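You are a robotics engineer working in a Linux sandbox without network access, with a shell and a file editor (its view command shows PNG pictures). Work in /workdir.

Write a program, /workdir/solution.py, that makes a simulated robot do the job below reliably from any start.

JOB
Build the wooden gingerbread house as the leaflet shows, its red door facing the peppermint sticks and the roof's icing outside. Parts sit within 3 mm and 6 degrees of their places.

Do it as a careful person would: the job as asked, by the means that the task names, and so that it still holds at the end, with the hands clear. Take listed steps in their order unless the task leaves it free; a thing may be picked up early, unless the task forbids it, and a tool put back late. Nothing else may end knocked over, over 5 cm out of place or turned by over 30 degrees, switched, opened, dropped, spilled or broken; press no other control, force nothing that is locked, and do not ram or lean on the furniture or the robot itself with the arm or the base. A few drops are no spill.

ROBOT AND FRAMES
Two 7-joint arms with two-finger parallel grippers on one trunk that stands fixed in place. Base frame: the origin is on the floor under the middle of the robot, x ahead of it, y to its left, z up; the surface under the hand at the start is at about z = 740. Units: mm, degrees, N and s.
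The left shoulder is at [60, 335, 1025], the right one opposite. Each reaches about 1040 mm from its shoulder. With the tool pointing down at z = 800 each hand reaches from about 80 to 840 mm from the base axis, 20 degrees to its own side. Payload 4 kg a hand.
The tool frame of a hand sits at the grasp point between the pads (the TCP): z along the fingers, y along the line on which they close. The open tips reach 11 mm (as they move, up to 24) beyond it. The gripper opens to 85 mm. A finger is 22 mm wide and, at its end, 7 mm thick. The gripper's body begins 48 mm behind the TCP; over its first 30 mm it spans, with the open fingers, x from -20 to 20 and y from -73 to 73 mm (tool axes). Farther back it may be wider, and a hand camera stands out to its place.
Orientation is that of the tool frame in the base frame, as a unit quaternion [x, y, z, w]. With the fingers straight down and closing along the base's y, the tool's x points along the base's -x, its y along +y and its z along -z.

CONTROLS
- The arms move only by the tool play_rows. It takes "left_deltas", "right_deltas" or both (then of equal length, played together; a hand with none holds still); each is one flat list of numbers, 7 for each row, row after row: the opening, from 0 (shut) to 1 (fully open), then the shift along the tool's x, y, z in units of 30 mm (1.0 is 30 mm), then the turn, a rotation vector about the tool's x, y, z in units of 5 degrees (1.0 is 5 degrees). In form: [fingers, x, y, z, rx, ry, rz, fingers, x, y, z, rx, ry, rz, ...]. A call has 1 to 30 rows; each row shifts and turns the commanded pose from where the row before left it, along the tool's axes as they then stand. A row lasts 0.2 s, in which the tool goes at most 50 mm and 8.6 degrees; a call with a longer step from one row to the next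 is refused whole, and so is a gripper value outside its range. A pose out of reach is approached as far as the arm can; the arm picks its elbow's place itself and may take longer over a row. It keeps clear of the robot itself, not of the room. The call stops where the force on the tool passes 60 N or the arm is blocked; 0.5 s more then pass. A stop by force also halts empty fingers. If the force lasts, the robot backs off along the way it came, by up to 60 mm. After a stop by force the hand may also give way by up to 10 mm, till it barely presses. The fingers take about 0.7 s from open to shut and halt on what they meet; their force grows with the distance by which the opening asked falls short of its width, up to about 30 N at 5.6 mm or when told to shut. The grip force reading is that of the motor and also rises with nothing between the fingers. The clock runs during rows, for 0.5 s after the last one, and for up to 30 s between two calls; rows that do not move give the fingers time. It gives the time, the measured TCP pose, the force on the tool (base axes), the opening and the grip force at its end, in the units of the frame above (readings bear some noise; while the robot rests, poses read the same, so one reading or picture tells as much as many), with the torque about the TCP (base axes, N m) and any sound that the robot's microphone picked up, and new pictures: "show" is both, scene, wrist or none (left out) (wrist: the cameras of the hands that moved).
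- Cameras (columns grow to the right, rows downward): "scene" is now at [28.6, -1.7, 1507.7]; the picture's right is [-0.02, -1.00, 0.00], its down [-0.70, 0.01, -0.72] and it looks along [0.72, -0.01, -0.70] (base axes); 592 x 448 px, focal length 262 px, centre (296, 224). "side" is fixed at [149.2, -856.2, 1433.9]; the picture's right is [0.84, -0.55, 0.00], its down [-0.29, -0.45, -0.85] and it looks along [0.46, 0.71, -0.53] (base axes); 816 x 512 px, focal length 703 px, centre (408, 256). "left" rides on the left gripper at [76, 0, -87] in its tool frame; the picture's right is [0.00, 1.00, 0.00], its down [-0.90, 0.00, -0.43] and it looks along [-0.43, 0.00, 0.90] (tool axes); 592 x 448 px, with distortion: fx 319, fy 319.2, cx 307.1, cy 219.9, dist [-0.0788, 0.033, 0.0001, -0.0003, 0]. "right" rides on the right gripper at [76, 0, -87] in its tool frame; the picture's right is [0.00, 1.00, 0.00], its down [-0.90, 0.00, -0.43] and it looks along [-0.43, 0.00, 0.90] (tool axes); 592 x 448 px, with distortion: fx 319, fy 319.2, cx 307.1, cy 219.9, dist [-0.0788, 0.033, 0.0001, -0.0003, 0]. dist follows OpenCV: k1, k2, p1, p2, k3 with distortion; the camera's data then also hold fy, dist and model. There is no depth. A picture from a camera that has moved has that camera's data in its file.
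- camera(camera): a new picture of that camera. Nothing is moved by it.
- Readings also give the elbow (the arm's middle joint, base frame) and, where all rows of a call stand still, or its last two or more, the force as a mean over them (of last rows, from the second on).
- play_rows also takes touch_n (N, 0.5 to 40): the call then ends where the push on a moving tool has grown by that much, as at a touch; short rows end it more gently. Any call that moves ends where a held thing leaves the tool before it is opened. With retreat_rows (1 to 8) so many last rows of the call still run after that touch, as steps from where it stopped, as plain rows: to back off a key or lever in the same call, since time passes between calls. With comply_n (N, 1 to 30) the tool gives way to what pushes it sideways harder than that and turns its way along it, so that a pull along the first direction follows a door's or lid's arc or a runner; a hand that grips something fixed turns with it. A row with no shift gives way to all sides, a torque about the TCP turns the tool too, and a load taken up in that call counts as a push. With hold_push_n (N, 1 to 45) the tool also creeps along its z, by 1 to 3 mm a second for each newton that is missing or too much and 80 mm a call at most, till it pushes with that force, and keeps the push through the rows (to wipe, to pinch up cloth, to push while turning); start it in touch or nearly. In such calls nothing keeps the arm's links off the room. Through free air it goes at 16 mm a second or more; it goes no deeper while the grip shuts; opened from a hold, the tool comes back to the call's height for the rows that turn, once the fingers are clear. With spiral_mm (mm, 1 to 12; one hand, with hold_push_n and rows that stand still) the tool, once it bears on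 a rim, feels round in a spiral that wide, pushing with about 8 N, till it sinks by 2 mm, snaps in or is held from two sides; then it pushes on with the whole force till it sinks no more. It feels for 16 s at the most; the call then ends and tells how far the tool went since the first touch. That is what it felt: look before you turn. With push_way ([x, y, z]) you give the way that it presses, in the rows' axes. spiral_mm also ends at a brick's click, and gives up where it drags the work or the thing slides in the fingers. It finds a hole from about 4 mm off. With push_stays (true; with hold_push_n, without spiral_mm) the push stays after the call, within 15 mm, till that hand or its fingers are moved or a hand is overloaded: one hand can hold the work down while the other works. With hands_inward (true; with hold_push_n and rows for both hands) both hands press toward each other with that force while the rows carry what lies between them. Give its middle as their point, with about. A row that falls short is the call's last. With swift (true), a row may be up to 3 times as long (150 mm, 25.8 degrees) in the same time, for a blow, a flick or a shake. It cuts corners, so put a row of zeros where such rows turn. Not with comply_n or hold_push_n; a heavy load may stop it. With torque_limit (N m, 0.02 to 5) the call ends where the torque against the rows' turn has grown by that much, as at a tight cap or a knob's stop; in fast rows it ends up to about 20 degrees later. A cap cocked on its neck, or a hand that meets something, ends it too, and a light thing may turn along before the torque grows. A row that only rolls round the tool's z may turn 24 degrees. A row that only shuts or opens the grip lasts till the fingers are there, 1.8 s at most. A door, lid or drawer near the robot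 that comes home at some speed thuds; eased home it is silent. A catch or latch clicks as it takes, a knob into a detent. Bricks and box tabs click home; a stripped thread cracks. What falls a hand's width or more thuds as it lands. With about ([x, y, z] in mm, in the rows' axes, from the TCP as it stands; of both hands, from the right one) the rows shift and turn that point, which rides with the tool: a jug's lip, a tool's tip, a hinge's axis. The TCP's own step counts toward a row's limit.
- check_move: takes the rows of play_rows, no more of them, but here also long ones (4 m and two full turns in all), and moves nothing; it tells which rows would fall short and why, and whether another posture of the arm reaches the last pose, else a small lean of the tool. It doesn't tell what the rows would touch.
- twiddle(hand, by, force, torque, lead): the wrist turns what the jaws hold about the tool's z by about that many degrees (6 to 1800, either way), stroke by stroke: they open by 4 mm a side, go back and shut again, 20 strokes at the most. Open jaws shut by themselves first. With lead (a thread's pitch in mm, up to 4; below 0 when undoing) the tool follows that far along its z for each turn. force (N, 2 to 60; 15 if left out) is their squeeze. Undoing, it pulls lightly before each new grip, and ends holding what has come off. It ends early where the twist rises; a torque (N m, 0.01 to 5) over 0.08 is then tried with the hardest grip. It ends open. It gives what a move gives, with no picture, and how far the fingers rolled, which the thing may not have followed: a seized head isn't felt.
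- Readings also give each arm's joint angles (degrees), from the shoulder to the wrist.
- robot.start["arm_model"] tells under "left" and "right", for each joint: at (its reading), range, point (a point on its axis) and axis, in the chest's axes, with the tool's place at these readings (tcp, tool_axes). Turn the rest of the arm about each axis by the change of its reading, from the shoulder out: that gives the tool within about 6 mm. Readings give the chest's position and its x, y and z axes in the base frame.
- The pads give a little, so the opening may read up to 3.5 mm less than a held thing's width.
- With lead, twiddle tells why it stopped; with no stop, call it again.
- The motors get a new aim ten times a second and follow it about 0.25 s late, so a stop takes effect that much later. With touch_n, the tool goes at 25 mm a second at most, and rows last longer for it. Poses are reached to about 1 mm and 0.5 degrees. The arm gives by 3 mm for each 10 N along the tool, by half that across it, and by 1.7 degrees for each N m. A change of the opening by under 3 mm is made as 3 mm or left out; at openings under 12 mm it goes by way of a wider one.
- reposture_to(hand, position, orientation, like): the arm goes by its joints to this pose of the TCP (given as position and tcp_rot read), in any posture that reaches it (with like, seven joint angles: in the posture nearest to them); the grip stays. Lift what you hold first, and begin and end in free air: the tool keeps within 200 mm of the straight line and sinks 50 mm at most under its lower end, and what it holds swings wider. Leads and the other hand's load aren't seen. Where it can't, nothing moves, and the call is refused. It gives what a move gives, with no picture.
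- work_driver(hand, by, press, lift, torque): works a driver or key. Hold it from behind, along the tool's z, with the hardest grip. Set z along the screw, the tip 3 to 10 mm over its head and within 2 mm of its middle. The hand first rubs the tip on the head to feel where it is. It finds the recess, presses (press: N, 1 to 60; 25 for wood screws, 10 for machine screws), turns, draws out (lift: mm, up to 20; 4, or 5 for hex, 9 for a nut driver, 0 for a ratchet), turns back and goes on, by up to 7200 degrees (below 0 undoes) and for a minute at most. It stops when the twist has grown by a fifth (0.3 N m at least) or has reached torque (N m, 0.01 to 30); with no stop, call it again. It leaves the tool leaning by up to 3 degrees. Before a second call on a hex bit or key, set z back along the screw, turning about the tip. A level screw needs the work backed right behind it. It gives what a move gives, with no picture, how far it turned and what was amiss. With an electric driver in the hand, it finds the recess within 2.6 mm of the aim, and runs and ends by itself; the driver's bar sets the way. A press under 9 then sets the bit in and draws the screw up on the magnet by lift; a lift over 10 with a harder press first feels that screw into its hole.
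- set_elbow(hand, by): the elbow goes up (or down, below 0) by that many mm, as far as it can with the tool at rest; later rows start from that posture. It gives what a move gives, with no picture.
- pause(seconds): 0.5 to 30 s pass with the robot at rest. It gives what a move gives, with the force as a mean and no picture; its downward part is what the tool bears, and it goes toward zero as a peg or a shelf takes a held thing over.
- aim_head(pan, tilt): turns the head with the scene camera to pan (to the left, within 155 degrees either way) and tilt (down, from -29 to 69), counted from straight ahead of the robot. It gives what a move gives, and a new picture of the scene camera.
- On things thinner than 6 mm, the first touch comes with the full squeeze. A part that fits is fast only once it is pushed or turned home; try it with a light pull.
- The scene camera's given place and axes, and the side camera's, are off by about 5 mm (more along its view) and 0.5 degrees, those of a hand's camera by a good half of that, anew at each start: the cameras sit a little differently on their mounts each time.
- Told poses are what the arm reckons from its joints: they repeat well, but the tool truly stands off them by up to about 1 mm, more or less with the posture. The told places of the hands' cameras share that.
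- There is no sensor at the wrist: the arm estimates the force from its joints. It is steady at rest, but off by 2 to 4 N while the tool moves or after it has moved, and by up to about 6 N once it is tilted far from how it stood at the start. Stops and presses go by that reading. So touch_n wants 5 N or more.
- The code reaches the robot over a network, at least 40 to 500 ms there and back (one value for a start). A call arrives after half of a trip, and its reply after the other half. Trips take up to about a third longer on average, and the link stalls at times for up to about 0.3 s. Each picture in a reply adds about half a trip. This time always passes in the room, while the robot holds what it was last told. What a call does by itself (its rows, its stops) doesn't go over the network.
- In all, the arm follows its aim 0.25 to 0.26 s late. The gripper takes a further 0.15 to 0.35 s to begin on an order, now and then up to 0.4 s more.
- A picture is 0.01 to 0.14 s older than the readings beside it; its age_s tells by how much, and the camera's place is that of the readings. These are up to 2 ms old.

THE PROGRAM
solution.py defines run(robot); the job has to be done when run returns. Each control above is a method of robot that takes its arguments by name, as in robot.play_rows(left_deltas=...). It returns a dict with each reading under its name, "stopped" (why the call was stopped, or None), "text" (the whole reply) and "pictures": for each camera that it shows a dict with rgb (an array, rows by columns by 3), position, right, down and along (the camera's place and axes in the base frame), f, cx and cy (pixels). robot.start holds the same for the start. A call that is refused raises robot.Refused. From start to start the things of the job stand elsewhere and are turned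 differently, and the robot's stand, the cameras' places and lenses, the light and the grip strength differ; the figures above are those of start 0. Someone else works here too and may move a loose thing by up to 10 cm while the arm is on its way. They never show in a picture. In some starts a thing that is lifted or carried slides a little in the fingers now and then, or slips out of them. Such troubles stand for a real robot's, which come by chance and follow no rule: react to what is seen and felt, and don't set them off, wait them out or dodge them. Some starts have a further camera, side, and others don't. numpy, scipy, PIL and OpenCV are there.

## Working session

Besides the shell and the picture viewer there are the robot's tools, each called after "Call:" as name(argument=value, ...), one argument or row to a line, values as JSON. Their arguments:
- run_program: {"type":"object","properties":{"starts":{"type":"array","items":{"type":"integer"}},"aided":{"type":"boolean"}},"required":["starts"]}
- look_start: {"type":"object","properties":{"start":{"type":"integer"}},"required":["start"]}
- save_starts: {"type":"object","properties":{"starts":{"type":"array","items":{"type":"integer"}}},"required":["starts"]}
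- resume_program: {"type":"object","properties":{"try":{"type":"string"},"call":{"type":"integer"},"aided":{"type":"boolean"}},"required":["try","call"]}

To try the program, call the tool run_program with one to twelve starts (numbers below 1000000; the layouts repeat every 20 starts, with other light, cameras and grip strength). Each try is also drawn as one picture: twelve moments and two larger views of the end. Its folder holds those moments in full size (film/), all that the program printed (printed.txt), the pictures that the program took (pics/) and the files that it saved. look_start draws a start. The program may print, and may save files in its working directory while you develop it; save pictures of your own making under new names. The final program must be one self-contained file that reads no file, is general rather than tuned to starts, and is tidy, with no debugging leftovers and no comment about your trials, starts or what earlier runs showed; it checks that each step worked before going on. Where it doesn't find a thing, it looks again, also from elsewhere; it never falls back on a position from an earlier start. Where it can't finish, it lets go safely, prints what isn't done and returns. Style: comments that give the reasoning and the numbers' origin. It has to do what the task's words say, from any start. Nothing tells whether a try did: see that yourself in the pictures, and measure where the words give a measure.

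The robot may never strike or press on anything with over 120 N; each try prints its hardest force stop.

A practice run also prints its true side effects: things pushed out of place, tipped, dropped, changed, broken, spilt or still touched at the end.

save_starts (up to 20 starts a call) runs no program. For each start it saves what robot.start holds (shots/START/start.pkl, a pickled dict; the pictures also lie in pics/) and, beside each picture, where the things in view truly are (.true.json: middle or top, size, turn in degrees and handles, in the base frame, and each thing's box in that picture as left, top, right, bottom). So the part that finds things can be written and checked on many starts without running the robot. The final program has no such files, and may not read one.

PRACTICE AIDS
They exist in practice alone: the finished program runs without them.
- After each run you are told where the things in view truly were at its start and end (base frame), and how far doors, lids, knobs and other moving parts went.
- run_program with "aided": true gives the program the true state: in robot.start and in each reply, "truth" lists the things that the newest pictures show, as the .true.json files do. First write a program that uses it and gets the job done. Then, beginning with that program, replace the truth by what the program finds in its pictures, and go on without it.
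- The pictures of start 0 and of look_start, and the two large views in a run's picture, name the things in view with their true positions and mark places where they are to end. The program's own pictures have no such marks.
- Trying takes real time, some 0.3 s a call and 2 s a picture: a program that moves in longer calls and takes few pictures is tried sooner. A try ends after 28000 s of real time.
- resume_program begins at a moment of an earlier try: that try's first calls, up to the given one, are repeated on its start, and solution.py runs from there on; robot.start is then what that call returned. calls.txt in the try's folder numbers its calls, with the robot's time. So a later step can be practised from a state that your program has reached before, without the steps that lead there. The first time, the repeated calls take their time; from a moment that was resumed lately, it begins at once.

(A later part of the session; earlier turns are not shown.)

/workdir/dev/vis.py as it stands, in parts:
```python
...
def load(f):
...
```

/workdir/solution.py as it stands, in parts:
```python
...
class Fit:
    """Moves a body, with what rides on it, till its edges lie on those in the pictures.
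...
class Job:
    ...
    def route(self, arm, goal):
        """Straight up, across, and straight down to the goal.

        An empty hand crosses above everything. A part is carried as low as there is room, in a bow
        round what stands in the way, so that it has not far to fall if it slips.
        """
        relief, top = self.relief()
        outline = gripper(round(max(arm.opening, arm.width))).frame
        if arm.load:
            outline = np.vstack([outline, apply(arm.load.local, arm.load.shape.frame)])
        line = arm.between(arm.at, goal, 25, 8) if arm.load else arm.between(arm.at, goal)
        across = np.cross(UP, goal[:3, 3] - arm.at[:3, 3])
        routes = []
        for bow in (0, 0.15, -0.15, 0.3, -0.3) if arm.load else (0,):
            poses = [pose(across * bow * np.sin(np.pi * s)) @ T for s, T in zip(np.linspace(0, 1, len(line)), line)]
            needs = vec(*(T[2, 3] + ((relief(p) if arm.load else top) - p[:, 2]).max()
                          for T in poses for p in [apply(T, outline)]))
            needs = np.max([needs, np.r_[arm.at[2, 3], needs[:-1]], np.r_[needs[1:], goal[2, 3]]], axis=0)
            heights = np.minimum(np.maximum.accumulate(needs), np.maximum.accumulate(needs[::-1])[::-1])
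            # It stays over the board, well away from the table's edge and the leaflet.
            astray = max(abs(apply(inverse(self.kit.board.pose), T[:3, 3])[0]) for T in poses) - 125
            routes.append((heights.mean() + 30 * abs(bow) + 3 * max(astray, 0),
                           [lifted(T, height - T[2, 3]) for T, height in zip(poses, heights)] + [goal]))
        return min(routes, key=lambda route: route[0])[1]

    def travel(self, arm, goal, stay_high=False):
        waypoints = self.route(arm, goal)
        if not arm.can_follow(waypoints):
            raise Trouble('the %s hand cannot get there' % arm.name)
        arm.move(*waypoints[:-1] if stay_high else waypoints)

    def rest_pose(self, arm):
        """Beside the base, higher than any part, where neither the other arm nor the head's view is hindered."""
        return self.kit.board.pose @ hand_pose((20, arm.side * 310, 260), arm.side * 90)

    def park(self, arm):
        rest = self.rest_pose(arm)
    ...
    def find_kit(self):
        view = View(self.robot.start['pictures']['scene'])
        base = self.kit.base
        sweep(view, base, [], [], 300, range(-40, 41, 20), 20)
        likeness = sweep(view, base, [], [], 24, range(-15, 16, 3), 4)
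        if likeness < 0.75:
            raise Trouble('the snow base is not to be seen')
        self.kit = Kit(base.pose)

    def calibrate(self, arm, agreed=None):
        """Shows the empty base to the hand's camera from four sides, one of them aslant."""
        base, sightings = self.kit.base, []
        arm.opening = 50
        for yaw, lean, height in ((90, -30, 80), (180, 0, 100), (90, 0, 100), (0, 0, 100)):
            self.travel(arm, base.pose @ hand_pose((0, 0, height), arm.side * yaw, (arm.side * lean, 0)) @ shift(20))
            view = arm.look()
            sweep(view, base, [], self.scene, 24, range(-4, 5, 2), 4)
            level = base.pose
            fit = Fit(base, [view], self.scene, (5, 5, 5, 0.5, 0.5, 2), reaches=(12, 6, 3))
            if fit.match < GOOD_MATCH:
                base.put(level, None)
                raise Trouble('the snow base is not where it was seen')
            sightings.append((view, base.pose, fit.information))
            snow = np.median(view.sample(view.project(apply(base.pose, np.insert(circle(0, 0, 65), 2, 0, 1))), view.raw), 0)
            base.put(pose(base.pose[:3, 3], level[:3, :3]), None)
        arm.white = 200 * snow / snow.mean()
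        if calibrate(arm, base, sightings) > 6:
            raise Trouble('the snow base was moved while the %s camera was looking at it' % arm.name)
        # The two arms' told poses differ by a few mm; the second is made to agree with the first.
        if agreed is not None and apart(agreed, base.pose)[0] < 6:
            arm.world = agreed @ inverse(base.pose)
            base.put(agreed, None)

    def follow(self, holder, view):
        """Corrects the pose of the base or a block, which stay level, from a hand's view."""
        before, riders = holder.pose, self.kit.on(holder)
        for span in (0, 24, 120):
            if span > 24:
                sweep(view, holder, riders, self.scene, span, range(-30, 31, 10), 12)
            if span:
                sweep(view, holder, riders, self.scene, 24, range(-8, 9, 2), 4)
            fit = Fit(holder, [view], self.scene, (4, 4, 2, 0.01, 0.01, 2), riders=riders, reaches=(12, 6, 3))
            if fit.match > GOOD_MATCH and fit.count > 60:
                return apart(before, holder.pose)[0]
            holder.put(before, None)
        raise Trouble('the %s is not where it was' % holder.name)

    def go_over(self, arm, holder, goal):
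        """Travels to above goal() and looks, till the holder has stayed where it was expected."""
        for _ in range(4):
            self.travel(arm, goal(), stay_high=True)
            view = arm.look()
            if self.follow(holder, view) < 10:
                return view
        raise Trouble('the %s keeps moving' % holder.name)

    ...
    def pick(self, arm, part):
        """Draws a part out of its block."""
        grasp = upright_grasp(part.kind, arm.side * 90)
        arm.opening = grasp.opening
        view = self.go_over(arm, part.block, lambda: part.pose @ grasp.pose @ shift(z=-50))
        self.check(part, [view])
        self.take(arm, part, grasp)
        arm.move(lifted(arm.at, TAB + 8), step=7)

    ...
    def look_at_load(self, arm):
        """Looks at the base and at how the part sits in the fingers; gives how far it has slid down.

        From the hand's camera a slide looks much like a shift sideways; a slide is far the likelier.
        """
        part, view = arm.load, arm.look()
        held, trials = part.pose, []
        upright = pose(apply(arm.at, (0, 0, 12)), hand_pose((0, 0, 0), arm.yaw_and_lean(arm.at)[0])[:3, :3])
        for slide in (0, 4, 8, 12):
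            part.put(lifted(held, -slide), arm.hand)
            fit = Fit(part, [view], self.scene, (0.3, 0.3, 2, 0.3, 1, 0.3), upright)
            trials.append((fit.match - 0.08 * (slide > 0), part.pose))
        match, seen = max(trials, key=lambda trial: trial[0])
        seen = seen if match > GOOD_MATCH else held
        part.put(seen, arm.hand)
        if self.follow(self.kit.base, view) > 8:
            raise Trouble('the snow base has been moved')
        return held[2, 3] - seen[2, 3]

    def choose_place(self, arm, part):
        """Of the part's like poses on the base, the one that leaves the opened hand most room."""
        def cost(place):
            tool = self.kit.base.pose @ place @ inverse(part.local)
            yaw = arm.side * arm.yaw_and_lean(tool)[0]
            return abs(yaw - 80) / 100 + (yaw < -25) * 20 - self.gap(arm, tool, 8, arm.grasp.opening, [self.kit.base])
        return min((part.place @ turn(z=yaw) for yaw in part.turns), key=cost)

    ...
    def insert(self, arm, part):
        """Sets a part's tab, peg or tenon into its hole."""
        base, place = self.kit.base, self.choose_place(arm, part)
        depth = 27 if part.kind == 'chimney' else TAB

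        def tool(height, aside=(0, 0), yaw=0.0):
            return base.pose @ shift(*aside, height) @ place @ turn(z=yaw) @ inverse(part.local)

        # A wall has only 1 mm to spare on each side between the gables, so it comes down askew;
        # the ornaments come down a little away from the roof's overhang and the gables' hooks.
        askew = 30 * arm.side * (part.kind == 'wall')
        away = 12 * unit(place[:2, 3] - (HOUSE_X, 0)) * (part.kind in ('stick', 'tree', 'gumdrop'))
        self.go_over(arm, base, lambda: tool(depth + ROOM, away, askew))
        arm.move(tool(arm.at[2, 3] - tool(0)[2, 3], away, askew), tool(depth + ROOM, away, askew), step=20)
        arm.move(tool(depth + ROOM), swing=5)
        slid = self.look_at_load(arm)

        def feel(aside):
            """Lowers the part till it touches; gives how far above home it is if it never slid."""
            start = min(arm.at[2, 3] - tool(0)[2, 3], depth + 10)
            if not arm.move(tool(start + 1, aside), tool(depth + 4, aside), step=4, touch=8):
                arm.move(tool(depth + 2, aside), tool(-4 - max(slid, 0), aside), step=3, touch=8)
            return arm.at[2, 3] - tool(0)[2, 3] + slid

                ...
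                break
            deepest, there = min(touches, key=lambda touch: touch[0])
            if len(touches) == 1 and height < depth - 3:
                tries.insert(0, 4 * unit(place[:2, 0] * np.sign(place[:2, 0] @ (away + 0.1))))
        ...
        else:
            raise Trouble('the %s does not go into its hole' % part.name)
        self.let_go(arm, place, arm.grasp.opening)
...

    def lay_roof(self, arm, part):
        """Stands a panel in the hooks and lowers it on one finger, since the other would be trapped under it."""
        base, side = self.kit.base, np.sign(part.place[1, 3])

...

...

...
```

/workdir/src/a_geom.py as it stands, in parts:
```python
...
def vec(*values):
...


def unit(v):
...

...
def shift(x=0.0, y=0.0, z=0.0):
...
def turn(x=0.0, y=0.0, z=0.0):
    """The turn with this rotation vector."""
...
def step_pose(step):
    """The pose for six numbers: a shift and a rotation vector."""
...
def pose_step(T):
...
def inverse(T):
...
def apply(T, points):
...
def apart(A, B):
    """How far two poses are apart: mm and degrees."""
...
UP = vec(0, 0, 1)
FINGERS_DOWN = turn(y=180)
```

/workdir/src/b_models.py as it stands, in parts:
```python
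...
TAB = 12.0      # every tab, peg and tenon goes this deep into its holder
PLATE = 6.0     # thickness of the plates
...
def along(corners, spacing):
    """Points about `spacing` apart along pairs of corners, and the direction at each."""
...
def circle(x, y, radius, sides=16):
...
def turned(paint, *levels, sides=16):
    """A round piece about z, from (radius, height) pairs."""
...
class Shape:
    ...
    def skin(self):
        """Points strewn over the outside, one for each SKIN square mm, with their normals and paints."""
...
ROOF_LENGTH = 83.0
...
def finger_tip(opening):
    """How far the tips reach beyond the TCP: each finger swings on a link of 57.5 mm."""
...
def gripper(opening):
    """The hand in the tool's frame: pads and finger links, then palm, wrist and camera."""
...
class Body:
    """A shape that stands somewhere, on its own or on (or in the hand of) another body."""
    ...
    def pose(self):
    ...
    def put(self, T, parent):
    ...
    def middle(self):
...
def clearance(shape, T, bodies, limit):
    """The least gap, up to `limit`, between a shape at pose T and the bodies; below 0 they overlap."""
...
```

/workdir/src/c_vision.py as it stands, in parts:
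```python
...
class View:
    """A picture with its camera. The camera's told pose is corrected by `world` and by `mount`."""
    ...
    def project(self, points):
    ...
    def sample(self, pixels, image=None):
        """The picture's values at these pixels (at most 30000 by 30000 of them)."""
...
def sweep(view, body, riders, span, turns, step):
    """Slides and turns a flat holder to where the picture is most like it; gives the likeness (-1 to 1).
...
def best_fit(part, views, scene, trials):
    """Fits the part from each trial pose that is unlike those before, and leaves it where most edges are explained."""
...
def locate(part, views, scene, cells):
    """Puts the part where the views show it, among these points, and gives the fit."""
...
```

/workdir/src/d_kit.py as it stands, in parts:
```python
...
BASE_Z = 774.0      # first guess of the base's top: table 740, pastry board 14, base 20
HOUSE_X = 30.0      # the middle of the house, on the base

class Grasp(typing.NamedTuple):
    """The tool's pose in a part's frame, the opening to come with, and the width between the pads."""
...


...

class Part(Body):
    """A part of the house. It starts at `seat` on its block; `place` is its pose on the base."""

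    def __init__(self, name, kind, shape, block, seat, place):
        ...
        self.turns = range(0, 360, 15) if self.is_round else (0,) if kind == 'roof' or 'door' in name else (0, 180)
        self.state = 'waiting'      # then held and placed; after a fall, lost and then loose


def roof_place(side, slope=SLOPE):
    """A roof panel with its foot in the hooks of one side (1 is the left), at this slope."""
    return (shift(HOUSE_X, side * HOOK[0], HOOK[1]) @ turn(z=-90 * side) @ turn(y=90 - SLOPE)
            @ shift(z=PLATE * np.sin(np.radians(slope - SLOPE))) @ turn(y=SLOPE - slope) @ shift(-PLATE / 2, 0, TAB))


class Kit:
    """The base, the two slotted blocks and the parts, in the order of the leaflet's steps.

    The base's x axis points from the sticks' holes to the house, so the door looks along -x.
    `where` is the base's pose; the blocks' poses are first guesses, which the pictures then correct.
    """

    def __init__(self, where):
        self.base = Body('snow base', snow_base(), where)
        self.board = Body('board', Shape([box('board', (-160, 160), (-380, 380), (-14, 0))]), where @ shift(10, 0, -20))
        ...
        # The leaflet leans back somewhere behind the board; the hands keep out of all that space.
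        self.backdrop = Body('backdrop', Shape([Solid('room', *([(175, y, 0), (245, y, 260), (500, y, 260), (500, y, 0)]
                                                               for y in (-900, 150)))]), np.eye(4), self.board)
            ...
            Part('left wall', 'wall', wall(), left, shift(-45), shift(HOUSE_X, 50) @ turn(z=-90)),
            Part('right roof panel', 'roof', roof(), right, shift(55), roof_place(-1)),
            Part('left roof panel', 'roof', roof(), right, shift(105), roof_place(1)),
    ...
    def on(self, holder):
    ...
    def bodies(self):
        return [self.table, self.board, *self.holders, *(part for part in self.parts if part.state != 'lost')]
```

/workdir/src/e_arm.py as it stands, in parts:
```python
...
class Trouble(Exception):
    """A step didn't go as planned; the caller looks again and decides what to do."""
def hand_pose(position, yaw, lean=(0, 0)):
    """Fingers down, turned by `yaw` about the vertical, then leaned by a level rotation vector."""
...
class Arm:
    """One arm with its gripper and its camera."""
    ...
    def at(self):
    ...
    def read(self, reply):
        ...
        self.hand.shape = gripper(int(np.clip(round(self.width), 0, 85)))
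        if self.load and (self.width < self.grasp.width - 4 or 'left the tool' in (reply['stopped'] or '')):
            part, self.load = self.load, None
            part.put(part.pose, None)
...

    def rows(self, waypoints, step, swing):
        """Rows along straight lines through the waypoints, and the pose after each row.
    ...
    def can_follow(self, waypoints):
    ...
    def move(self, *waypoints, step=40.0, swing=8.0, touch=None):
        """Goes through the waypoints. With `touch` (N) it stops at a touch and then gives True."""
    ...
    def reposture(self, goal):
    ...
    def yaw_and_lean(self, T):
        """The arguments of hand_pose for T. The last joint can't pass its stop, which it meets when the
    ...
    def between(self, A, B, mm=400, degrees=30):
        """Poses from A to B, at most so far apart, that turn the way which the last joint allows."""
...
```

```bash
cd /workdir; cp -r src /tmp/src_before_recovery; python - <<'EOF'
s=open('src/d_kit.py').read()
a=s.index("class Grasp"); b=s.index("class Part(Body)")
s=s[:a]+s[b:]
s=s.replace("([(175, y, 0), (245, y, 260), (500, y, 260), (500, y, 0)]","([(220, y, 0), (280, y, 260), (500, y, 260), (500, y, 0)]")
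s=s.replace("return [self.table, self.board, *self.holders, *(part","return [self.table, self.backdrop, self.board, *self.holders, *(part")
s=s.replace("""        self.state = 'waiting'      # then held and placed; after a fall, lost and then loose
""","""        self.state = 'waiting'      # then held and placed; after a fall, lost and then loose

    def off(self, home):
        \"\"\"How far its middle is from where it would be at this pose, and how far it is turned: mm and degrees.\"\"\"
        mm = np.linalg.norm(self.middle - apply(home, self.shape.middle))
        if self.is_round:
            upright = self.pose[:3, 2] @ home[:3, 2]
            return mm, np.degrees(np.arccos(min(1, abs(upright) if self.kind == 'stick' else upright)))
        return mm, min(apart(self.pose, home @ turn(z=yaw))[1] for yaw in self.turns)
""")
s+='''

# ---------------------------------------------------------------- grasps

class Grasp(typing.NamedTuple):
    """The tool's pose in a part's frame, the opening to come with, and the width between the pads."""
    pose: np.ndarray
    opening: float
    width: float
    for_placing: bool = False


def placing_grasps(part, side):
    """How the hand of this side holds a part to place it: from above, in each of its like turns."""
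    height, aside, tilt, opening, width = dict(
        gable=(98, 0, 0, 32, 6), wall=(58, 0, 0, 26, 6), tree=(58, 0, 0, 26, 6),
        roof=(66, 22, 0, 26, 6),            # beside the notch
        chimney=(50, 0, 0, 50, 30),
        stick=(50, 7, -14, 30, 12),         # for these the hand leans back from the roof's overhang
        gumdrop=(30.5, 4, -12, 36, 21))[part.kind]
    return [Grasp(shift(z=height) @ turn(z=yaw + 90 * side) @ FINGERS_DOWN @ turn(y=tilt) @ shift(aside), opening, width, True)
            for yaw in part.turns]


def pinches(part):
    """Where a part has two parallel faces: a pose midway between them, with y across them, and their distance."""
    across = dict(x=turn(z=90), y=turn(), z=turn(x=90))
    listed = dict(
        gable=[(0, 0, -6, 'y', 60)],
        wall=[(0, 0, -6, 'y', 44), (0, 0, 27, 'z', 78), (0, 30, 33, 'z', 66), (0, -30, 33, 'z', 66), (0, 0, 22, 'y', 81.8)],
        tree=[(0, 0, -6, 'y', 16), (0, 0, 0, 'y', 23.6)],
        roof=[(5.5, y, 27.5, 'z', 8) for y in (-25, 0, 25)] + [(0, y, 29.5, 'z', 83) for y in (-45, -24, 24, 45)] + [(0, 0, 24, 'z', 72)],
        chimney=[(0, 0, -4, 'x', 16), (0, 0, -4, 'y', 14), (0, 0, 30, 'x', 29.6), (0, 0, 24, 'y', 32), (0, 0, 19.75, 'z', 63.5)],
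        stick=[(0, 0, z, 'y', 12) for z in (-4, 8, 24, 40)] + [(0, 0, 17.75, 'z', 59.5)],
        gumdrop=[(0, 0, -6, 'y', 8), (0, 0, 7, 'y', 21.5), (0, 0, 4.5, 'z', 32)])[part.kind]
    if part.kind in ('gable', 'wall', 'tree', 'roof'):
        listed += [(0, y, z, 'x', PLATE) for y in range(-54, 55, 18) for z in range(-4, 110, 18)
                   if (part.shape.heights(np.insert(circle(y, z, 4, 4), 0, 0, 1)) < 0).all()]
    spins = [0]
    if part.is_round:       # level across it as it lies, a little off that, and square to it
        spins = np.degrees(np.arctan2(part.pose[2, 1], part.pose[2, 0])) + vec(0, 20, -20, 90)
    return [(turn(z=spin) @ shift(x, y, z) @ across[axis], width) for x, y, z, axis, width in listed
            for spin in (spins if axis == 'y' else spins[:1])]


def shallow_grasps(part):
    """Tool poses all round each pinch, with the fingertips only just at it, and the pinch's width."""
    return [(middle @ turn(y=angle) @ shift(aside, 0, -finger_tip(width)), width) for middle, width in pinches(part)
            for angle in range(0, 360, 15) for aside in ((0,) if width == PLATE else (0, -6.5, 6.5, -9, 9))]


def hold(part, tool, width):
    """How many square mm of the part both pads would bear on; 0 if the fingers would meet it elsewhere first."""
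    pad = np.mgrid[-10:11:2, 0:1, -36.5:0:1.5].reshape(3, -1).T + (0, 0, finger_tip(width))
    area = 3 * np.all([part.shape.heights(apply(tool, pad + (0, side * (width / 2 - 0.8), 0))) < 0 for side in (1, -1)], 0).sum()
    free = area and clearance(gripper(round(width + 4)), tool @ shift(z=finger_tip(width) - finger_tip(width + 4)),
                              [Body(part.name, part.shape, np.eye(4))], 2) > 1.1
    return area * free


def room_between(first, second):
    """The gap between two hands, while the second comes to take a part from the first and the first then leaves."""
    holder = [Body('hand', gripper(round(first.opening)), first.pose)]
    return min(clearance(gripper(round(opening)), second.pose @ shift(z=-back), holder, 12)
               for opening, back in ((second.width, 0), (second.opening, 0), (second.opening, 20)))


def takeovers(part, grasp, side):
    """The placing grasps with which the hand of this side can take the part from this grasp, the roomiest first."""
    rated = [(room_between(grasp, other), other) for other in placing_grasps(part, side)[::2 if part.is_round else 1]]
    return [other for room, other in sorted(rated, key=lambda entry: -entry[0]) if room > 3]


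def stopgaps(part, grasp, side):
    """Grasps with which the other hand can hold the part meanwhile, so that the hand of this side can take it anew."""
    options = [Grasp(tool @ shift(z=8) @ turn(z=roll), min(85, width + 16), width) for tool, width in shallow_grasps(part)
               for roll in (0, 180) if width < 70 and -0.6 < tool[:3, 2] @ grasp.pose[:3, 2] < 0.1 and -0.1 < tool[2, 2] < 0.6]
    np.random.default_rng().shuffle(order := np.arange(len(options)))
    found = (option for k in order for option in [options[k]] if hold(part, option.pose, option.width) > 40
             and room_between(grasp, option) > 5 and takeovers(part, option, side))
    return list(itertools.islice(found, 6))
'''
open('src/d_kit.py','w').write(s)

s=open('src/e_arm.py').read()
s=s.replace("""        if self.load and (self.width < self.grasp.width - 4 or 'left the tool' in (reply['stopped'] or '')):
""","""        if self.load and self.width < self.grasp.width - 4:      # the pads give by up to 3.5 mm
""")
open('src/e_arm.py','w').write(s)
EOF
cat > src/f_job.py <<'EOF'
# ---------------------------------------------------------------- the bench

GOOD_MATCH = 0.6    # share of edges found: 0.7 to 0.95 where a body is, under 0.4 where it isn't
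ROOM = 18.0         # kept free around what is carried; it may have slid 12 mm down the fingers


def lifted(T, height):
    return shift(z=height) @ T


class Bench:
    """The two arms and the kit: getting about without touching anything, and keeping track of things."""

    def __init__(self, robot):
        self.robot = robot
        self.left, self.right = self.arms = [Arm(robot, name) for name in ('left', 'right')]
        self.kit = Kit(shift(500, 0, BASE_Z))

    def other(self, arm):
        return self.right if arm is self.left else self.left

    def arm_for(self, point):
        """The arm on this point's side, once the other is out of its way."""
        arm = self.left if point[1] > self.kit.board.pose[1, 3] else self.right
        self.park(self.other(arm))
        return arm

    # ------------------------------------------------------------ getting about

    def gap(self, arm, tool, limit, opening, apart_from=()):
        """How near the hand would come to anything but its load, with the tool at this pose."""
        others = [b for b in (*self.kit.bodies, self.other(arm).hand) if b not in (arm.load, *apart_from)]
        return clearance(gripper(round(opening)), tool, others, limit)

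    def open_above(self, arm, tool, room, opening):
        """Whether the hand has this much room at this pose, and on its way down to it."""
        return all(self.gap(arm, lifted(tool, height), room, opening) >= room for height in (0, 25, 50, 90, 140))

    def relief(self):
        """A map of the heights that a hand has to stay above, in cells of 4 mm; gives its look-up and its top."""
        corner = self.kit.base.pose[:2, 3] - 800

        def cells(points):
            return tuple(np.clip((points[:, :2] - corner) / 4, 0, 399).astype(int).T)

        heights = np.full((400, 400), self.kit.base.pose[2, 3], np.float32)
        for part in self.kit.parts:
            if part.state not in ('held', 'lost'):
                points = apply(part.pose, np.vstack([part.shape.frame, part.shape.skin[0]]))
                np.maximum.at(heights, cells(points), points[:, 2])
        heights = cv2.dilate(heights, cv2.getStructuringElement(cv2.MORPH_ELLIPSE, (9, 9)))
        return lambda points: heights[cells(points)] + ROOM, heights.max() + ROOM

    def route(self, arm, goal):
        """Straight up, across, and straight down to the goal.

        An empty hand crosses above everything. A part is carried as low as there is room, in a bow
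        round what stands in the way, so that it has not far to fall if it slips.
        """
        relief, top = self.relief()
        outline = gripper(round(max(arm.opening, arm.width))).frame
        if arm.load:
            outline = np.vstack([outline, apply(arm.load.local, arm.load.shape.frame)])
        line = arm.between(arm.at, goal, 25, 8) if arm.load else arm.between(arm.at, goal)
        across = np.cross(UP, goal[:3, 3] - arm.at[:3, 3])
        routes = []
        for bow in (0, 0.15, -0.15, 0.3, -0.3) if arm.load else (0,):
            poses = [pose(across * bow * np.sin(np.pi * s)) @ T for s, T in zip(np.linspace(0, 1, len(line)), line)]
            needs = vec(*(T[2, 3] + ((relief(p) if arm.load else top) - p[:, 2]).max()
                          for T in poses for p in [apply(T, outline)]))
            needs = np.max([needs, np.r_[arm.at[2, 3], needs[:-1]], np.r_[needs[1:], goal[2, 3]]], axis=0)
            heights = np.minimum(np.maximum.accumulate(needs), np.maximum.accumulate(needs[::-1])[::-1])
            # It stays over the board, well away from the table's edge and the leaflet.
            astray = max(abs(apply(inverse(self.kit.board.pose), T[:3, 3])[0]) for T in poses) - 125
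            routes.append((heights.mean() + 30 * abs(bow) + 3 * max(astray, 0),
                           [lifted(T, height - T[2, 3]) for T, height in zip(poses, heights)] + [goal]))
        return min(routes, key=lambda route: route[0])[1]

    def try_travel(self, arm, goal, stay_high=False, then=()):
        """Goes to the goal, or to above it, if the arm can get there and on through the poses `then`."""
        waypoints = self.route(arm, goal)
        other = self.other(arm)
        obstacles = [body for body in (other.hand, other.load, self.kit.backdrop) if body]
        hand = gripper(round(max(arm.opening, arm.width)))
        if any(clearance(hand, T, obstacles, 12) < 12 for T in arm.rows(waypoints, 50, 20)[1][1:]):
            return False
        if not arm.can_follow(waypoints, then):
            return False
        # A part that slips from a slow hand doesn't roll far.
        arm.move(*waypoints[:-1] if stay_high else waypoints, step=22 if arm.load else 40)
        return True

    def travel(self, arm, goal, stay_high=False):
        if not self.try_travel(arm, goal, stay_high):
            arm.is_wound_up = True
            raise Trouble('the %s hand cannot get there' % arm.name)

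    def park(self, arm):
        """Beside the base, higher than any part, where neither the other arm nor the head's view is hindered.

        Over many moves the joints drift from their easy posture; here they are brought back to it.
        """
        rest = self.kit.board.pose @ hand_pose((20, arm.side * 310, 260), arm.side * 90)
        if apart(arm.at, rest)[0] > 10 and not self.try_travel(arm, rest):
            arm.move(lifted(arm.at, max(0, rest[2, 3] + 40 - arm.at[2, 3])))
            arm.is_wound_up = True
        if arm.is_wound_up:
            arm.reposture(rest)

    # ------------------------------------------------------------ looking

    def look(self, arm):
        view = arm.look()
        view.hands = [Body('hand', each.hand.shape, each.at) for each in self.arms]
        return view

    def look_from(self, arm, yaw, target, distances, part=None):
        """A view of the target from one side, as close and as low as there is room; None if there is none."""
        arm.opening = 85
        obstacles = [b for b in (*self.kit.bodies, self.other(arm).hand) if b is not part]
        for distance, lean in itertools.product(distances, (20, 0)):
            tool = hand_pose((0, 0, 0), yaw) @ turn(y=-lean)
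            tool = pose(target - apply(tool @ Arm.CAMERA, (0, 0, distance))) @ tool
            sight = np.linspace(apply(tool, Arm.CAMERA[:3, 3]), target, 100)[:-8]
            if part and any(b.shape.gap(apply(inverse(b.pose), sight), 1) < 0 for b in obstacles):
                continue
            if self.open_above(arm, tool, 25, 85) and self.try_travel(arm, tool):
                return self.look(arm)
        return None

    def look_round(self, arm, target, distances, part=None, count=3):
        """Views of the target from `count` sides, if there are so many; with a part, from sides that don't hide it."""
        yaws = [arm.side * yaw for yaw in (0, 90, 180, 270)]
        if arm.side * arm.yaw_and_lean(arm.at)[0] > 135:
            yaws[:3] = yaws[2::-1]
        views = (self.look_from(arm, yaw, target, distances, part) for yaw in yaws)
        views = list(itertools.islice(filter(None, views), count))
        if not views:
            arm.is_wound_up = True
            raise Trouble('the %s hand finds nowhere to look from' % arm.name)
        return views

    # ------------------------------------------------------------ finding the kit

    def find_kit(self, picture):
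        """Finds the base in a picture from the head, and a block on each side of it."""
        view, base = View(picture), Body('snow base', self.kit.base.shape, shift(500, 0, BASE_Z))
        sweep(view, base, [], 300, range(-40, 41, 20), 20)
        if sweep(view, base, [], 24, range(-15, 16, 3), 4) < 0.75:
            raise Trouble('the snow base is not to be seen')
        self.kit = Kit(base.pose)

    def calibrate(self, arm, agreed=None):
        """Shows the empty base to the hand's camera from four sides, one of them aslant."""
        base, sightings = self.kit.base, []
        arm.opening = 50
        for yaw, lean, height in ((90, -30, 80), (180, 0, 100), (90, 0, 100), (0, 0, 100)):
            self.travel(arm, base.pose @ hand_pose((0, 0, height), arm.side * yaw, (arm.side * lean, 0)) @ shift(20))
            view = self.look(arm)
            sweep(view, base, [], 24, range(-4, 5, 2), 4)
            level = base.pose
            fit = Fit(base, [view], self.kit.bodies, (5, 5, 5, 0.5, 0.5, 2), reaches=(12, 6, 3))
            if fit.match < GOOD_MATCH:
                base.put(level, None)
                raise Trouble('the snow base is not where it was seen')
            sightings.append((view, base.pose, fit.information))
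            snow = np.median(view.sample(view.project(apply(base.pose, np.insert(circle(0, 0, 65), 2, 0, 1))), view.raw), 0)
            base.put(pose(base.pose[:3, 3], level[:3, :3]), None)
        if calibrate(arm, base, sightings) > 6:
            raise Trouble('the snow base was moved while the %s camera was looking at it' % arm.name)
        arm.white = 200 * snow / snow.mean()
        # The two arms' told poses differ by a few mm; the second is made to agree with the first.
        if agreed is not None and apart(agreed, base.pose)[0] < 6:
            arm.world = agreed @ inverse(base.pose)
            base.put(agreed, None)

    def follow(self, holder, view):
        """Corrects the pose of the base or a block, which stay level, from a hand's view; gives how far it was off."""
        before, parts = holder.pose, self.kit.on(holder)
        for span, riders in ((0, parts), (0, []), (24, parts), (120, parts), (120, [])):
            if span > 24:
                sweep(view, holder, parts, span, range(-30, 31, 10), 12)
            if span:
                sweep(view, holder, parts, 24, range(-8, 9, 2), 4)
            fit = Fit(holder, [view], self.kit.bodies, (4, 4, 2, 0.01, 0.01, 2), riders=riders, reaches=(12, 6, 3))
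            if fit.match > GOOD_MATCH and fit.count > 60:
                return apart(before, holder.pose)[0]
            holder.put(before, None)
        raise Trouble('the %s is not where it was' % holder.name)

    def find_holder(self, arm, holder):
        """Looks for the base or a block from farther up, where all the ground that it can have moved over is in view."""
        for view in self.look_round(arm, holder.pose[:3, 3], (360, 420), count=2):
            with contextlib.suppress(Trouble):
                return self.follow(holder, view)
        raise Trouble('the %s is not to be seen' % holder.name)

    def go_over(self, arm, holder, goal):
        """Travels to above goal() and looks, till the holder has stayed where it was expected."""
        for _ in range(4):
            self.travel(arm, goal(), stay_high=True)
            view = self.look(arm)
            try:
                if self.follow(holder, view) < 10:
                    return view
            except Trouble:
                self.strayed = holder
                raise
        raise Trouble('the %s keeps moving' % holder.name)

    # ------------------------------------------------------------ finding parts

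    def pinpoint(self, part, views):
        """Corrects the pose of a part that is roughly known; gives whether the views show it."""
        before = part.pose
        fit = best_fit(part, views, self.kit.bodies, [before])
        if fit.match < 0.7 or part.state == 'loose':
            part.put(before, part.parent)
            fit = locate(part, views, self.kit.bodies, part.middle + np.mgrid[-40:41:4, -40:41:4, -40:41:4].reshape(3, -1).T)
        if fit.match > 0.5 and fit.count > 30:
            return True
        part.put(before, part.parent)
        return False

    def look_closely(self, arm, part):
        """Takes close views of a part that is loose, or may be, and pinpoints it."""
        part.put(part.pose, None)
        part.state = 'loose'
        self.close_views = self.look_round(arm, part.middle, (180, 230, 290, 350), part)
        if not self.pinpoint(part, self.close_views):
            part.state = 'lost'
        return part.state == 'loose'

    def find(self, part):
        """Searches for a part: round where it was last, then over the whole board and the table about it."""
        board = self.kit.board.pose
        last = np.r_[part.middle[:2], board[2, 3]]
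        spots = [apply(board, (x, y, 0)) for x in (-40, 140) for y in (-480, -240, 0, 240, 480)]
        for spot in [last, *sorted(spots, key=lambda spot: np.linalg.norm(spot - last))]:
            arm = self.arm_for(spot)
            try:
                views = self.look_round(arm, spot, (340, 400))
            except Trouble:
                continue
            # The fall may have shifted the holder on which it landed.
            with contextlib.suppress(Trouble):
                self.follow(min(self.kit.holders, key=lambda holder: np.linalg.norm(holder.middle - spot)), views[0])
            cells = spot + np.mgrid[-200:201:5, -200:201:5, -12:150:5].reshape(3, -1).T
            for _ in range(3):
                fit = locate(part, views, self.kit.bodies, cells)
                seen = part.middle
                resting = -8 < clearance(part.shape, part.pose, self.kit.bodies, 12) < 12
                if fit.match > 0.4 and fit.count > 30 and resting and self.look_closely(self.arm_for(seen), part):
                    return
                cells = cells[np.linalg.norm(cells - seen, axis=1) > part.shape.radius]
        raise Failure('the %s is nowhere on the table' % part.name)

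    def seems_home(self, part, views):
        """Whether these views show a waiting or placed part in its hole, or too little of it to tell otherwise."""
        home = part.pose
        fit = Fit(part, views, self.kit.bodies, (1.5, 1.5, 1.5, 2, 2, 2), home @ pose(part.shape.middle))
        mm, degrees = part.off(home)
        part.put(home, part.parent)
        return fit.match > 0.55 and mm < 2.2 and degrees < 4 or fit.count < 15

    def verify(self, arm, part, views):
        """Makes sure that a part is in its hole, by a close look if these views leave a doubt; else it is loose or lost."""
        if self.seems_home(part, views):
            return True
        holder, local, state, home = part.parent, part.local, part.state, part.pose
        try:
            seen = self.look_closely(arm, part)
        except Trouble:
            part.parent, part.local, part.state = holder, local, state
            raise
        mm, degrees = part.off(home)
        if seen and (mm < 2.6 and degrees < 5.2 or state == 'waiting' and mm < 7 and degrees < 8):
            part.parent, part.local, part.state = holder, local, state
        return part.state == state


EOF
cat > src/g_job.py <<'EOF'
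# ---------------------------------------------------------------- the job

class Job(Bench):
    """Building the house, and putting right what goes wrong on the way."""

    # ------------------------------------------------------------ picking

    def take(self, arm, part, grasp):
        """Comes along the tool's axis to the grasp and shuts the fingers on the part; backs off if that fails."""
        goal = part.pose @ grasp.pose
        arm.move(goal @ shift(z=-45))
        touched = arm.move(goal @ shift(z=-10), step=5, touch=10) or arm.move(goal, step=4, touch=10)
        short = pose_step(inverse(arm.at) @ goal)
        if not touched or short[2] < 1.5:
            arm.grip(0)
            if -3.5 < arm.width - grasp.width < 3:
                # The pads centre the part and square it up; along them it stays as it was.
                part.parent, part.local, part.state = arm.hand, step_pose(short * (1, 0, 1, 0, 1, 0)) @ inverse(grasp.pose), 'held'
                arm.load, arm.grasp = part, grasp
                return
            arm.grip(grasp.opening)
        arm.move(goal @ shift(z=-50), step=10)
        raise Trouble('the fingers did not get hold of the %s' % part.name)

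    def pick(self, part):
        """Draws a part out of its block."""
        arm = self.arm_for(part.middle)
        if arm.is_wound_up:
            self.park(arm)
        grasp = placing_grasps(part, arm.side)[0]
        arm.opening = grasp.opening
        view = self.go_over(arm, part.block, lambda: part.pose @ grasp.pose @ shift(z=-50))
        if not self.seems_home(part, [view]):
            if not self.verify(arm, part, [view]):
                return
            arm.opening = grasp.opening
            self.go_over(arm, part.block, lambda: part.pose @ grasp.pose @ shift(z=-50))
        self.take(arm, part, grasp)
        arm.move(lifted(arm.at, TAB + 8), step=7)

    def loose_grasps(self, arm, part):
        """The grasps that fit a loose part as it lies, the most promising first."""
        lying = part.pose

        def room(tool, opening, limit):
            return self.gap(arm, lying @ tool, limit, opening, [part])

        def deepened(tool, width):
            for depth in (12, 8, 5, 3.5, 2.5, 1.5):
                if room(tool @ shift(z=depth), width, 1) > 0.3 and (area := hold(part, tool @ shift(z=depth), width)) > 20:
                    return tool @ shift(z=depth), area
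            return tool, 0

        def lean(tool):
            return np.degrees(np.arccos(np.clip(-lying[2, :3] @ tool[:3, 2], -1, 1)))

        options = [(2.5 - 0.1 * abs(arm.side * arm.yaw_and_lean(lying @ grasp.pose)[0] - 90) / 90, grasp)
                   for grasp in placing_grasps(part, arm.side) if lean(grasp.pose) < 55 and room(grasp.pose, grasp.width, 2) > 1]
        for tool, width in shallow_grasps(part):
            if lean(tool) < 62 and room(tool, width, 1) > 0.3:
                tool, area = deepened(tool, width)
                lever = np.linalg.norm(apply(tool, (0, 0, finger_tip(width))) - part.shape.middle)
                options += [(min(area, 120) / 120 + min(85 - width, 10) / 10 - lever / 200, Grasp(tool @ turn(z=roll), min(85, width + 18), width))
                            for roll in (0, 180) if area]
        rated = []
        for merit, grasp in sorted(options, key=lambda option: lean(option[1].pose) / 70 - option[0]):
            # The fingers come as wide as there is room for; their tips may all but graze the ground.
            for opening in (grasp.opening, min(grasp.opening, grasp.width + 11), min(grasp.opening, grasp.width + 6)):
                spare = min(room(grasp.pose @ shift(z=-back), opening, 5) for back in (3, 12, 25, 50))
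                if spare > 1.5 and clearance(gripper(round(opening)), lying @ grasp.pose, [part], 1) > 0.5:
                    break
            else:
                continue
            grasp = grasp._replace(opening=opening)
            way_out = min(clearance(part.shape, lying @ grasp.pose @ shift(z=-back) @ inverse(grasp.pose),
                                    [body for body in self.kit.bodies if body is not part], 0) for back in (10, 25, 50))
            if way_out > -5 and self.open_above(arm, lying @ grasp.pose @ shift(z=-50), 6, opening):
                direct = grasp.for_placing or bool(takeovers(part, grasp, -arm.side))
                yaw = arm.side * arm.yaw_and_lean(lying @ grasp.pose)[0]
                rated.append((merit - lean(grasp.pose) / 70 + spare / 8 + min(opening - grasp.width, 14) / 20 + way_out / 5
                              + 0.7 * direct - abs(yaw - 90) / 600 + self.random.normal(0, 0.1 * part.troubles), grasp))
                if len(rated) > 60:
                    break
        return [grasp for _, grasp in sorted(rated, key=lambda entry: -entry[0])]

    def fetch(self, part):
        """Picks up a loose part, by whatever grasp fits it as it lies."""
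        arm = self.arm_for(part.middle)
        if not self.close_views and not self.look_closely(arm, part):
            return
        views, self.close_views = self.close_views, []
        for grasp in self.loose_grasps(arm, part)[:12]:
            arm.opening = grasp.opening
            if self.try_travel(arm, part.pose @ grasp.pose @ shift(z=-50), then=[part.pose @ grasp.pose]):
                break
        else:
            return self.drag(arm, part)
        # From here the camera's errors weigh least; but a single view says little about depth.
        before, view = part.pose, self.look(arm)
        fit = Fit(part, [view], self.kit.bodies, (1.2, 1.2, 0.4, 0.3, 0.3, 0.6), pose(part.middle))
        if fit.count < 25 or fit.match < GOOD_MATCH:
            part.put(before, None)
            if fit.count >= 25 and fit.match < 0.3:
                raise Trouble('the %s no longer lies where it did' % part.name)
        self.take(arm, part, grasp)
        arm.move(arm.at @ shift(z=-(50 if arm.at[2, 2] > -0.95 else 22)), step=7)

    def poke(self, arm, part, point, normal, way):
        """Brings the shut fingertips against a part at this point of a face, then moves them by `way`."""
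        arm.opening = 0
        corners = [(x, y, finger_tip(0)) for x in (-11, 11) for y in (-6.5, 6.5)]
        for lean, toward, yaw in itertools.product((0, 25, 45), range(0, 360, 45), (90, 0, 180)):
            tool = hand_pose((0, 0, 0), arm.side * yaw, apply(turn(z=toward), (lean, 0, 0))[:2])
            tips = apply(tool, corners)
            tool = pose(point - tips[tips @ normal < (tips @ normal).min() + 1].mean(0)) @ tool
            start = pose(10 * normal) @ tool
            if (clearance(gripper(0), start, [part], 8) > 7.5 and self.open_above(arm, start @ shift(z=-50), 6, 0)
                    and all(self.gap(arm, T, 3, 0, [part]) > 2.5 for T in (start @ shift(z=-25), start, tool, pose(way) @ tool))
                    and self.try_travel(arm, start @ shift(z=-50), then=[start])):
                arm.move(start, step=10)
                # A face that looks upward is pressed, so that friction takes the part along.
                arm.move(pose(-4 * normal * (normal[2] > 0.5)) @ tool, step=2, touch=5)
                arm.move(pose(way) @ arm.at, step=2, touch=12)
                arm.move(pose(12 * normal) @ arm.at, pose(12 * normal) @ arm.at @ shift(z=-50), step=10)
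                return True
        return False

    def drag(self, arm, part):
        """No grasp fits the part where it lies, so it is drawn 30 mm toward more room."""
        others = [body for body in self.kit.bodies if body is not part]
        standing = [body for body in others if isinstance(body, Part)]

        def merit(way):
            free = min(clearance(part.shape, pose(share * way + 3 * UP) @ part.pose, others, 1) for share in (0.3, 0.6, 1))
            off_board = max(0, abs(apply(inverse(self.kit.board.pose), part.middle + way)[0]) - 110)
            return free + (clearance(part.shape, pose(way) @ part.pose, standing, 40) - off_board) / 15 + self.random.normal(0, 0.7)

        way = max((apply(turn(z=angle), (30, 0, 0)) for angle in range(0, 360, 30)), key=merit)
        points, normals = apply(part.pose, part.shape.skin[0]), part.shape.skin[1] @ part.pose[:3, :3].T
        upward = np.flatnonzero(normals[:, 2] > 0.6)[:15]
        for k in sorted(upward, key=lambda k: np.linalg.norm(points[k] - part.middle - way / 3)):
            if self.poke(arm, part, points[k], normals[k], way):
                part.put(pose(way / 2) @ part.pose, None)
                raise Trouble('the %s had to be drawn clear' % part.name)
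        raise Trouble('no finger gets at the %s' % part.name)

    # ------------------------------------------------------------ from hand to hand

    def meetings(self, giver, grasp):
        """Poses of the held part at which the other hand can take it: the hands lean alike, each to its own side."""
        part = giver.load
        first, second = inverse(part.local), grasp.pose
        inward = unit(first[:3, 2] - second[:3, 2])
        down = first[:3, 2] + second[:3, 2] - 0.05 * first[:3, 0]
        down = unit(down - inward * (down @ inward))
        level = pose(rotation=[giver.side * np.cross(inward, down), -giver.side * inward, -down]) @ pose(-part.shape.middle)
        others = [body for body in self.kit.bodies if body is not part]

        def free(T):
            return (clearance(part.shape, T, others, 25) >= 25 and clearance(giver.hand.shape, T @ first, others, 25) >= 25
                    and all(clearance(gripper(round(grasp.opening)), T @ second @ shift(z=-back), others, 25) >= 25 for back in (0, 90)))

        # The part is held as low as may be, and over the board, in case it falls.
        for swing in ((0, 0, 0), (0, -20, 0), (0, 0, 25), (0, 0, -25), (20, 0, 0), (-20, 0, 0)):
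            spots = (self.kit.board.pose @ shift(x, y, z) @ turn(*swing) @ level
                     for z in range(70, 330, 20) for y in (0, giver.side * 130, -giver.side * 130) for x in (-60, 30))
            yield from itertools.islice(filter(free, spots), 1)

    def hand_over(self, giver):
        """Passes the part to the other hand, which takes it for placing or else so that it can pass it back for that."""
        part, taker = giver.load, self.other(giver)
        self.park(taker)
        held = giver.grasp._replace(pose=inverse(part.local))
        for grasp in takeovers(part, held, taker.side)[:3] or stopgaps(part, held, giver.side):
            taker.opening = grasp.opening
            if any(taker.can_follow(taker.between(taker.at, T @ grasp.pose @ shift(z=-90)), [T @ grasp.pose])
                   and self.try_travel(giver, T @ inverse(part.local))
                   and self.try_travel(taker, part.pose @ grasp.pose @ shift(z=-90)) for T in self.meetings(giver, grasp)):
                break
        else:
            raise Trouble('the hands cannot meet to pass the %s' % part.name)
        try:
            views = [self.look(giver), self.look(taker)]
            if not self.pinpoint(part, views):
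                raise Trouble('the %s is not seen in the fingers' % part.name)
            if room_between(held._replace(pose=inverse(part.local)), grasp) < 1.5:
                raise Trouble('the %s has turned in the fingers' % part.name)
            taker.move(part.pose @ grasp.pose @ shift(z=-45))
            views.append(self.look(taker))
            Fit(part, views, self.kit.bodies, (1, 1, 1, 1, 1, 1), part.pose @ pose(part.shape.middle))
            # The giver's views tell how the part is turned; where it is for the taker, the taker's own tell better.
            Fit(part, views[1:], self.kit.bodies, (1, 1, 0.5, 0.1, 0.1, 0.1), part.pose @ grasp.pose @ shift(z=15))
            self.take(taker, part, grasp)
        except Trouble:
            taker.move(taker.at @ shift(z=-60))
            raise
        giver.load = None
        giver.grip(held.opening)
        giver.move(giver.at @ shift(z=-25), step=6)
        giver.move(giver.at @ shift(z=-50))
        self.measure_hold(taker, [self.look(giver), self.look(taker)])
        self.park(giver)

    def measure_hold(self, arm, views):
        """How the part sits in the fingers. It lies flat between the pads, so the views only have to tell the rest."""
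        part, before = arm.load, arm.load.pose
        round_part = 1.5 if part.is_round else 0.2
        fit = Fit(part, views, self.kit.bodies, (0.6, 0.1, 1, round_part / 3, 1.5, round_part), arm.at @ shift(z=15))
        if fit.match < 0.5:
            part.put(before, arm.hand)

    # ------------------------------------------------------------ placing

    def look_at_load(self, arm):
        """Looks at the base and at how the part sits in the fingers; gives how far it has slid down.

        From the hand's camera a slide looks much like a shift sideways, and a turn of a degree
        is within the view's error; so the part counts as unmoved unless a move fits clearly better.
        """
        part, view = arm.load, self.look(arm)
        held, trials = part.pose, []
        upright = pose(apply(arm.at, (0, 0, 12)), hand_pose((0, 0, 0), arm.yaw_and_lean(arm.at)[0])[:3, :3])
        for slide, swing, penalty in ((0, 0.25, 0), (0, 1.5, 0.08), (4, 1, 0.08), (8, 1, 0.08), (12, 1, 0.08)):
            part.put(lifted(held, -slide), arm.hand)
            fit = Fit(part, [view], self.kit.bodies, (0.3, 0.3, 2, 0.3, swing, 0.3), upright)
            trials.append((fit.match - penalty * (abs(fit.step[4]) < 1.6 or slide > 0), part.pose))
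        match, seen = max(trials, key=lambda trial: trial[0])
        seen = seen if match > 0.55 else held
        part.put(seen, arm.hand)
        if self.follow(self.kit.base, view) > 8:
            raise Trouble('the snow base has been moved')
        return held[2, 3] - seen[2, 3]

    def choose_place(self, arm, part):
        """Of the part's like poses on the base, the one that leaves the opened hand most room."""
        def cost(place):
            tool = self.kit.base.pose @ place @ inverse(part.local)
            yaw = arm.side * arm.yaw_and_lean(tool)[0]
            return abs(yaw - 80) / 100 + (yaw < -25) * 20 - self.gap(arm, tool, 8, arm.grasp.opening, [self.kit.base])
        return min((part.place @ turn(z=yaw) for yaw in part.turns), key=cost)

    def let_go(self, arm, place, opening):
        part, arm.load = arm.load, None
        part.parent, part.local, part.state = self.kit.base, place, 'placed'
        arm.grip(opening)

    def insert(self, arm, part):
        """Sets a part's tab, peg or tenon into its hole."""
        base, place = self.kit.base, self.choose_place(arm, part)
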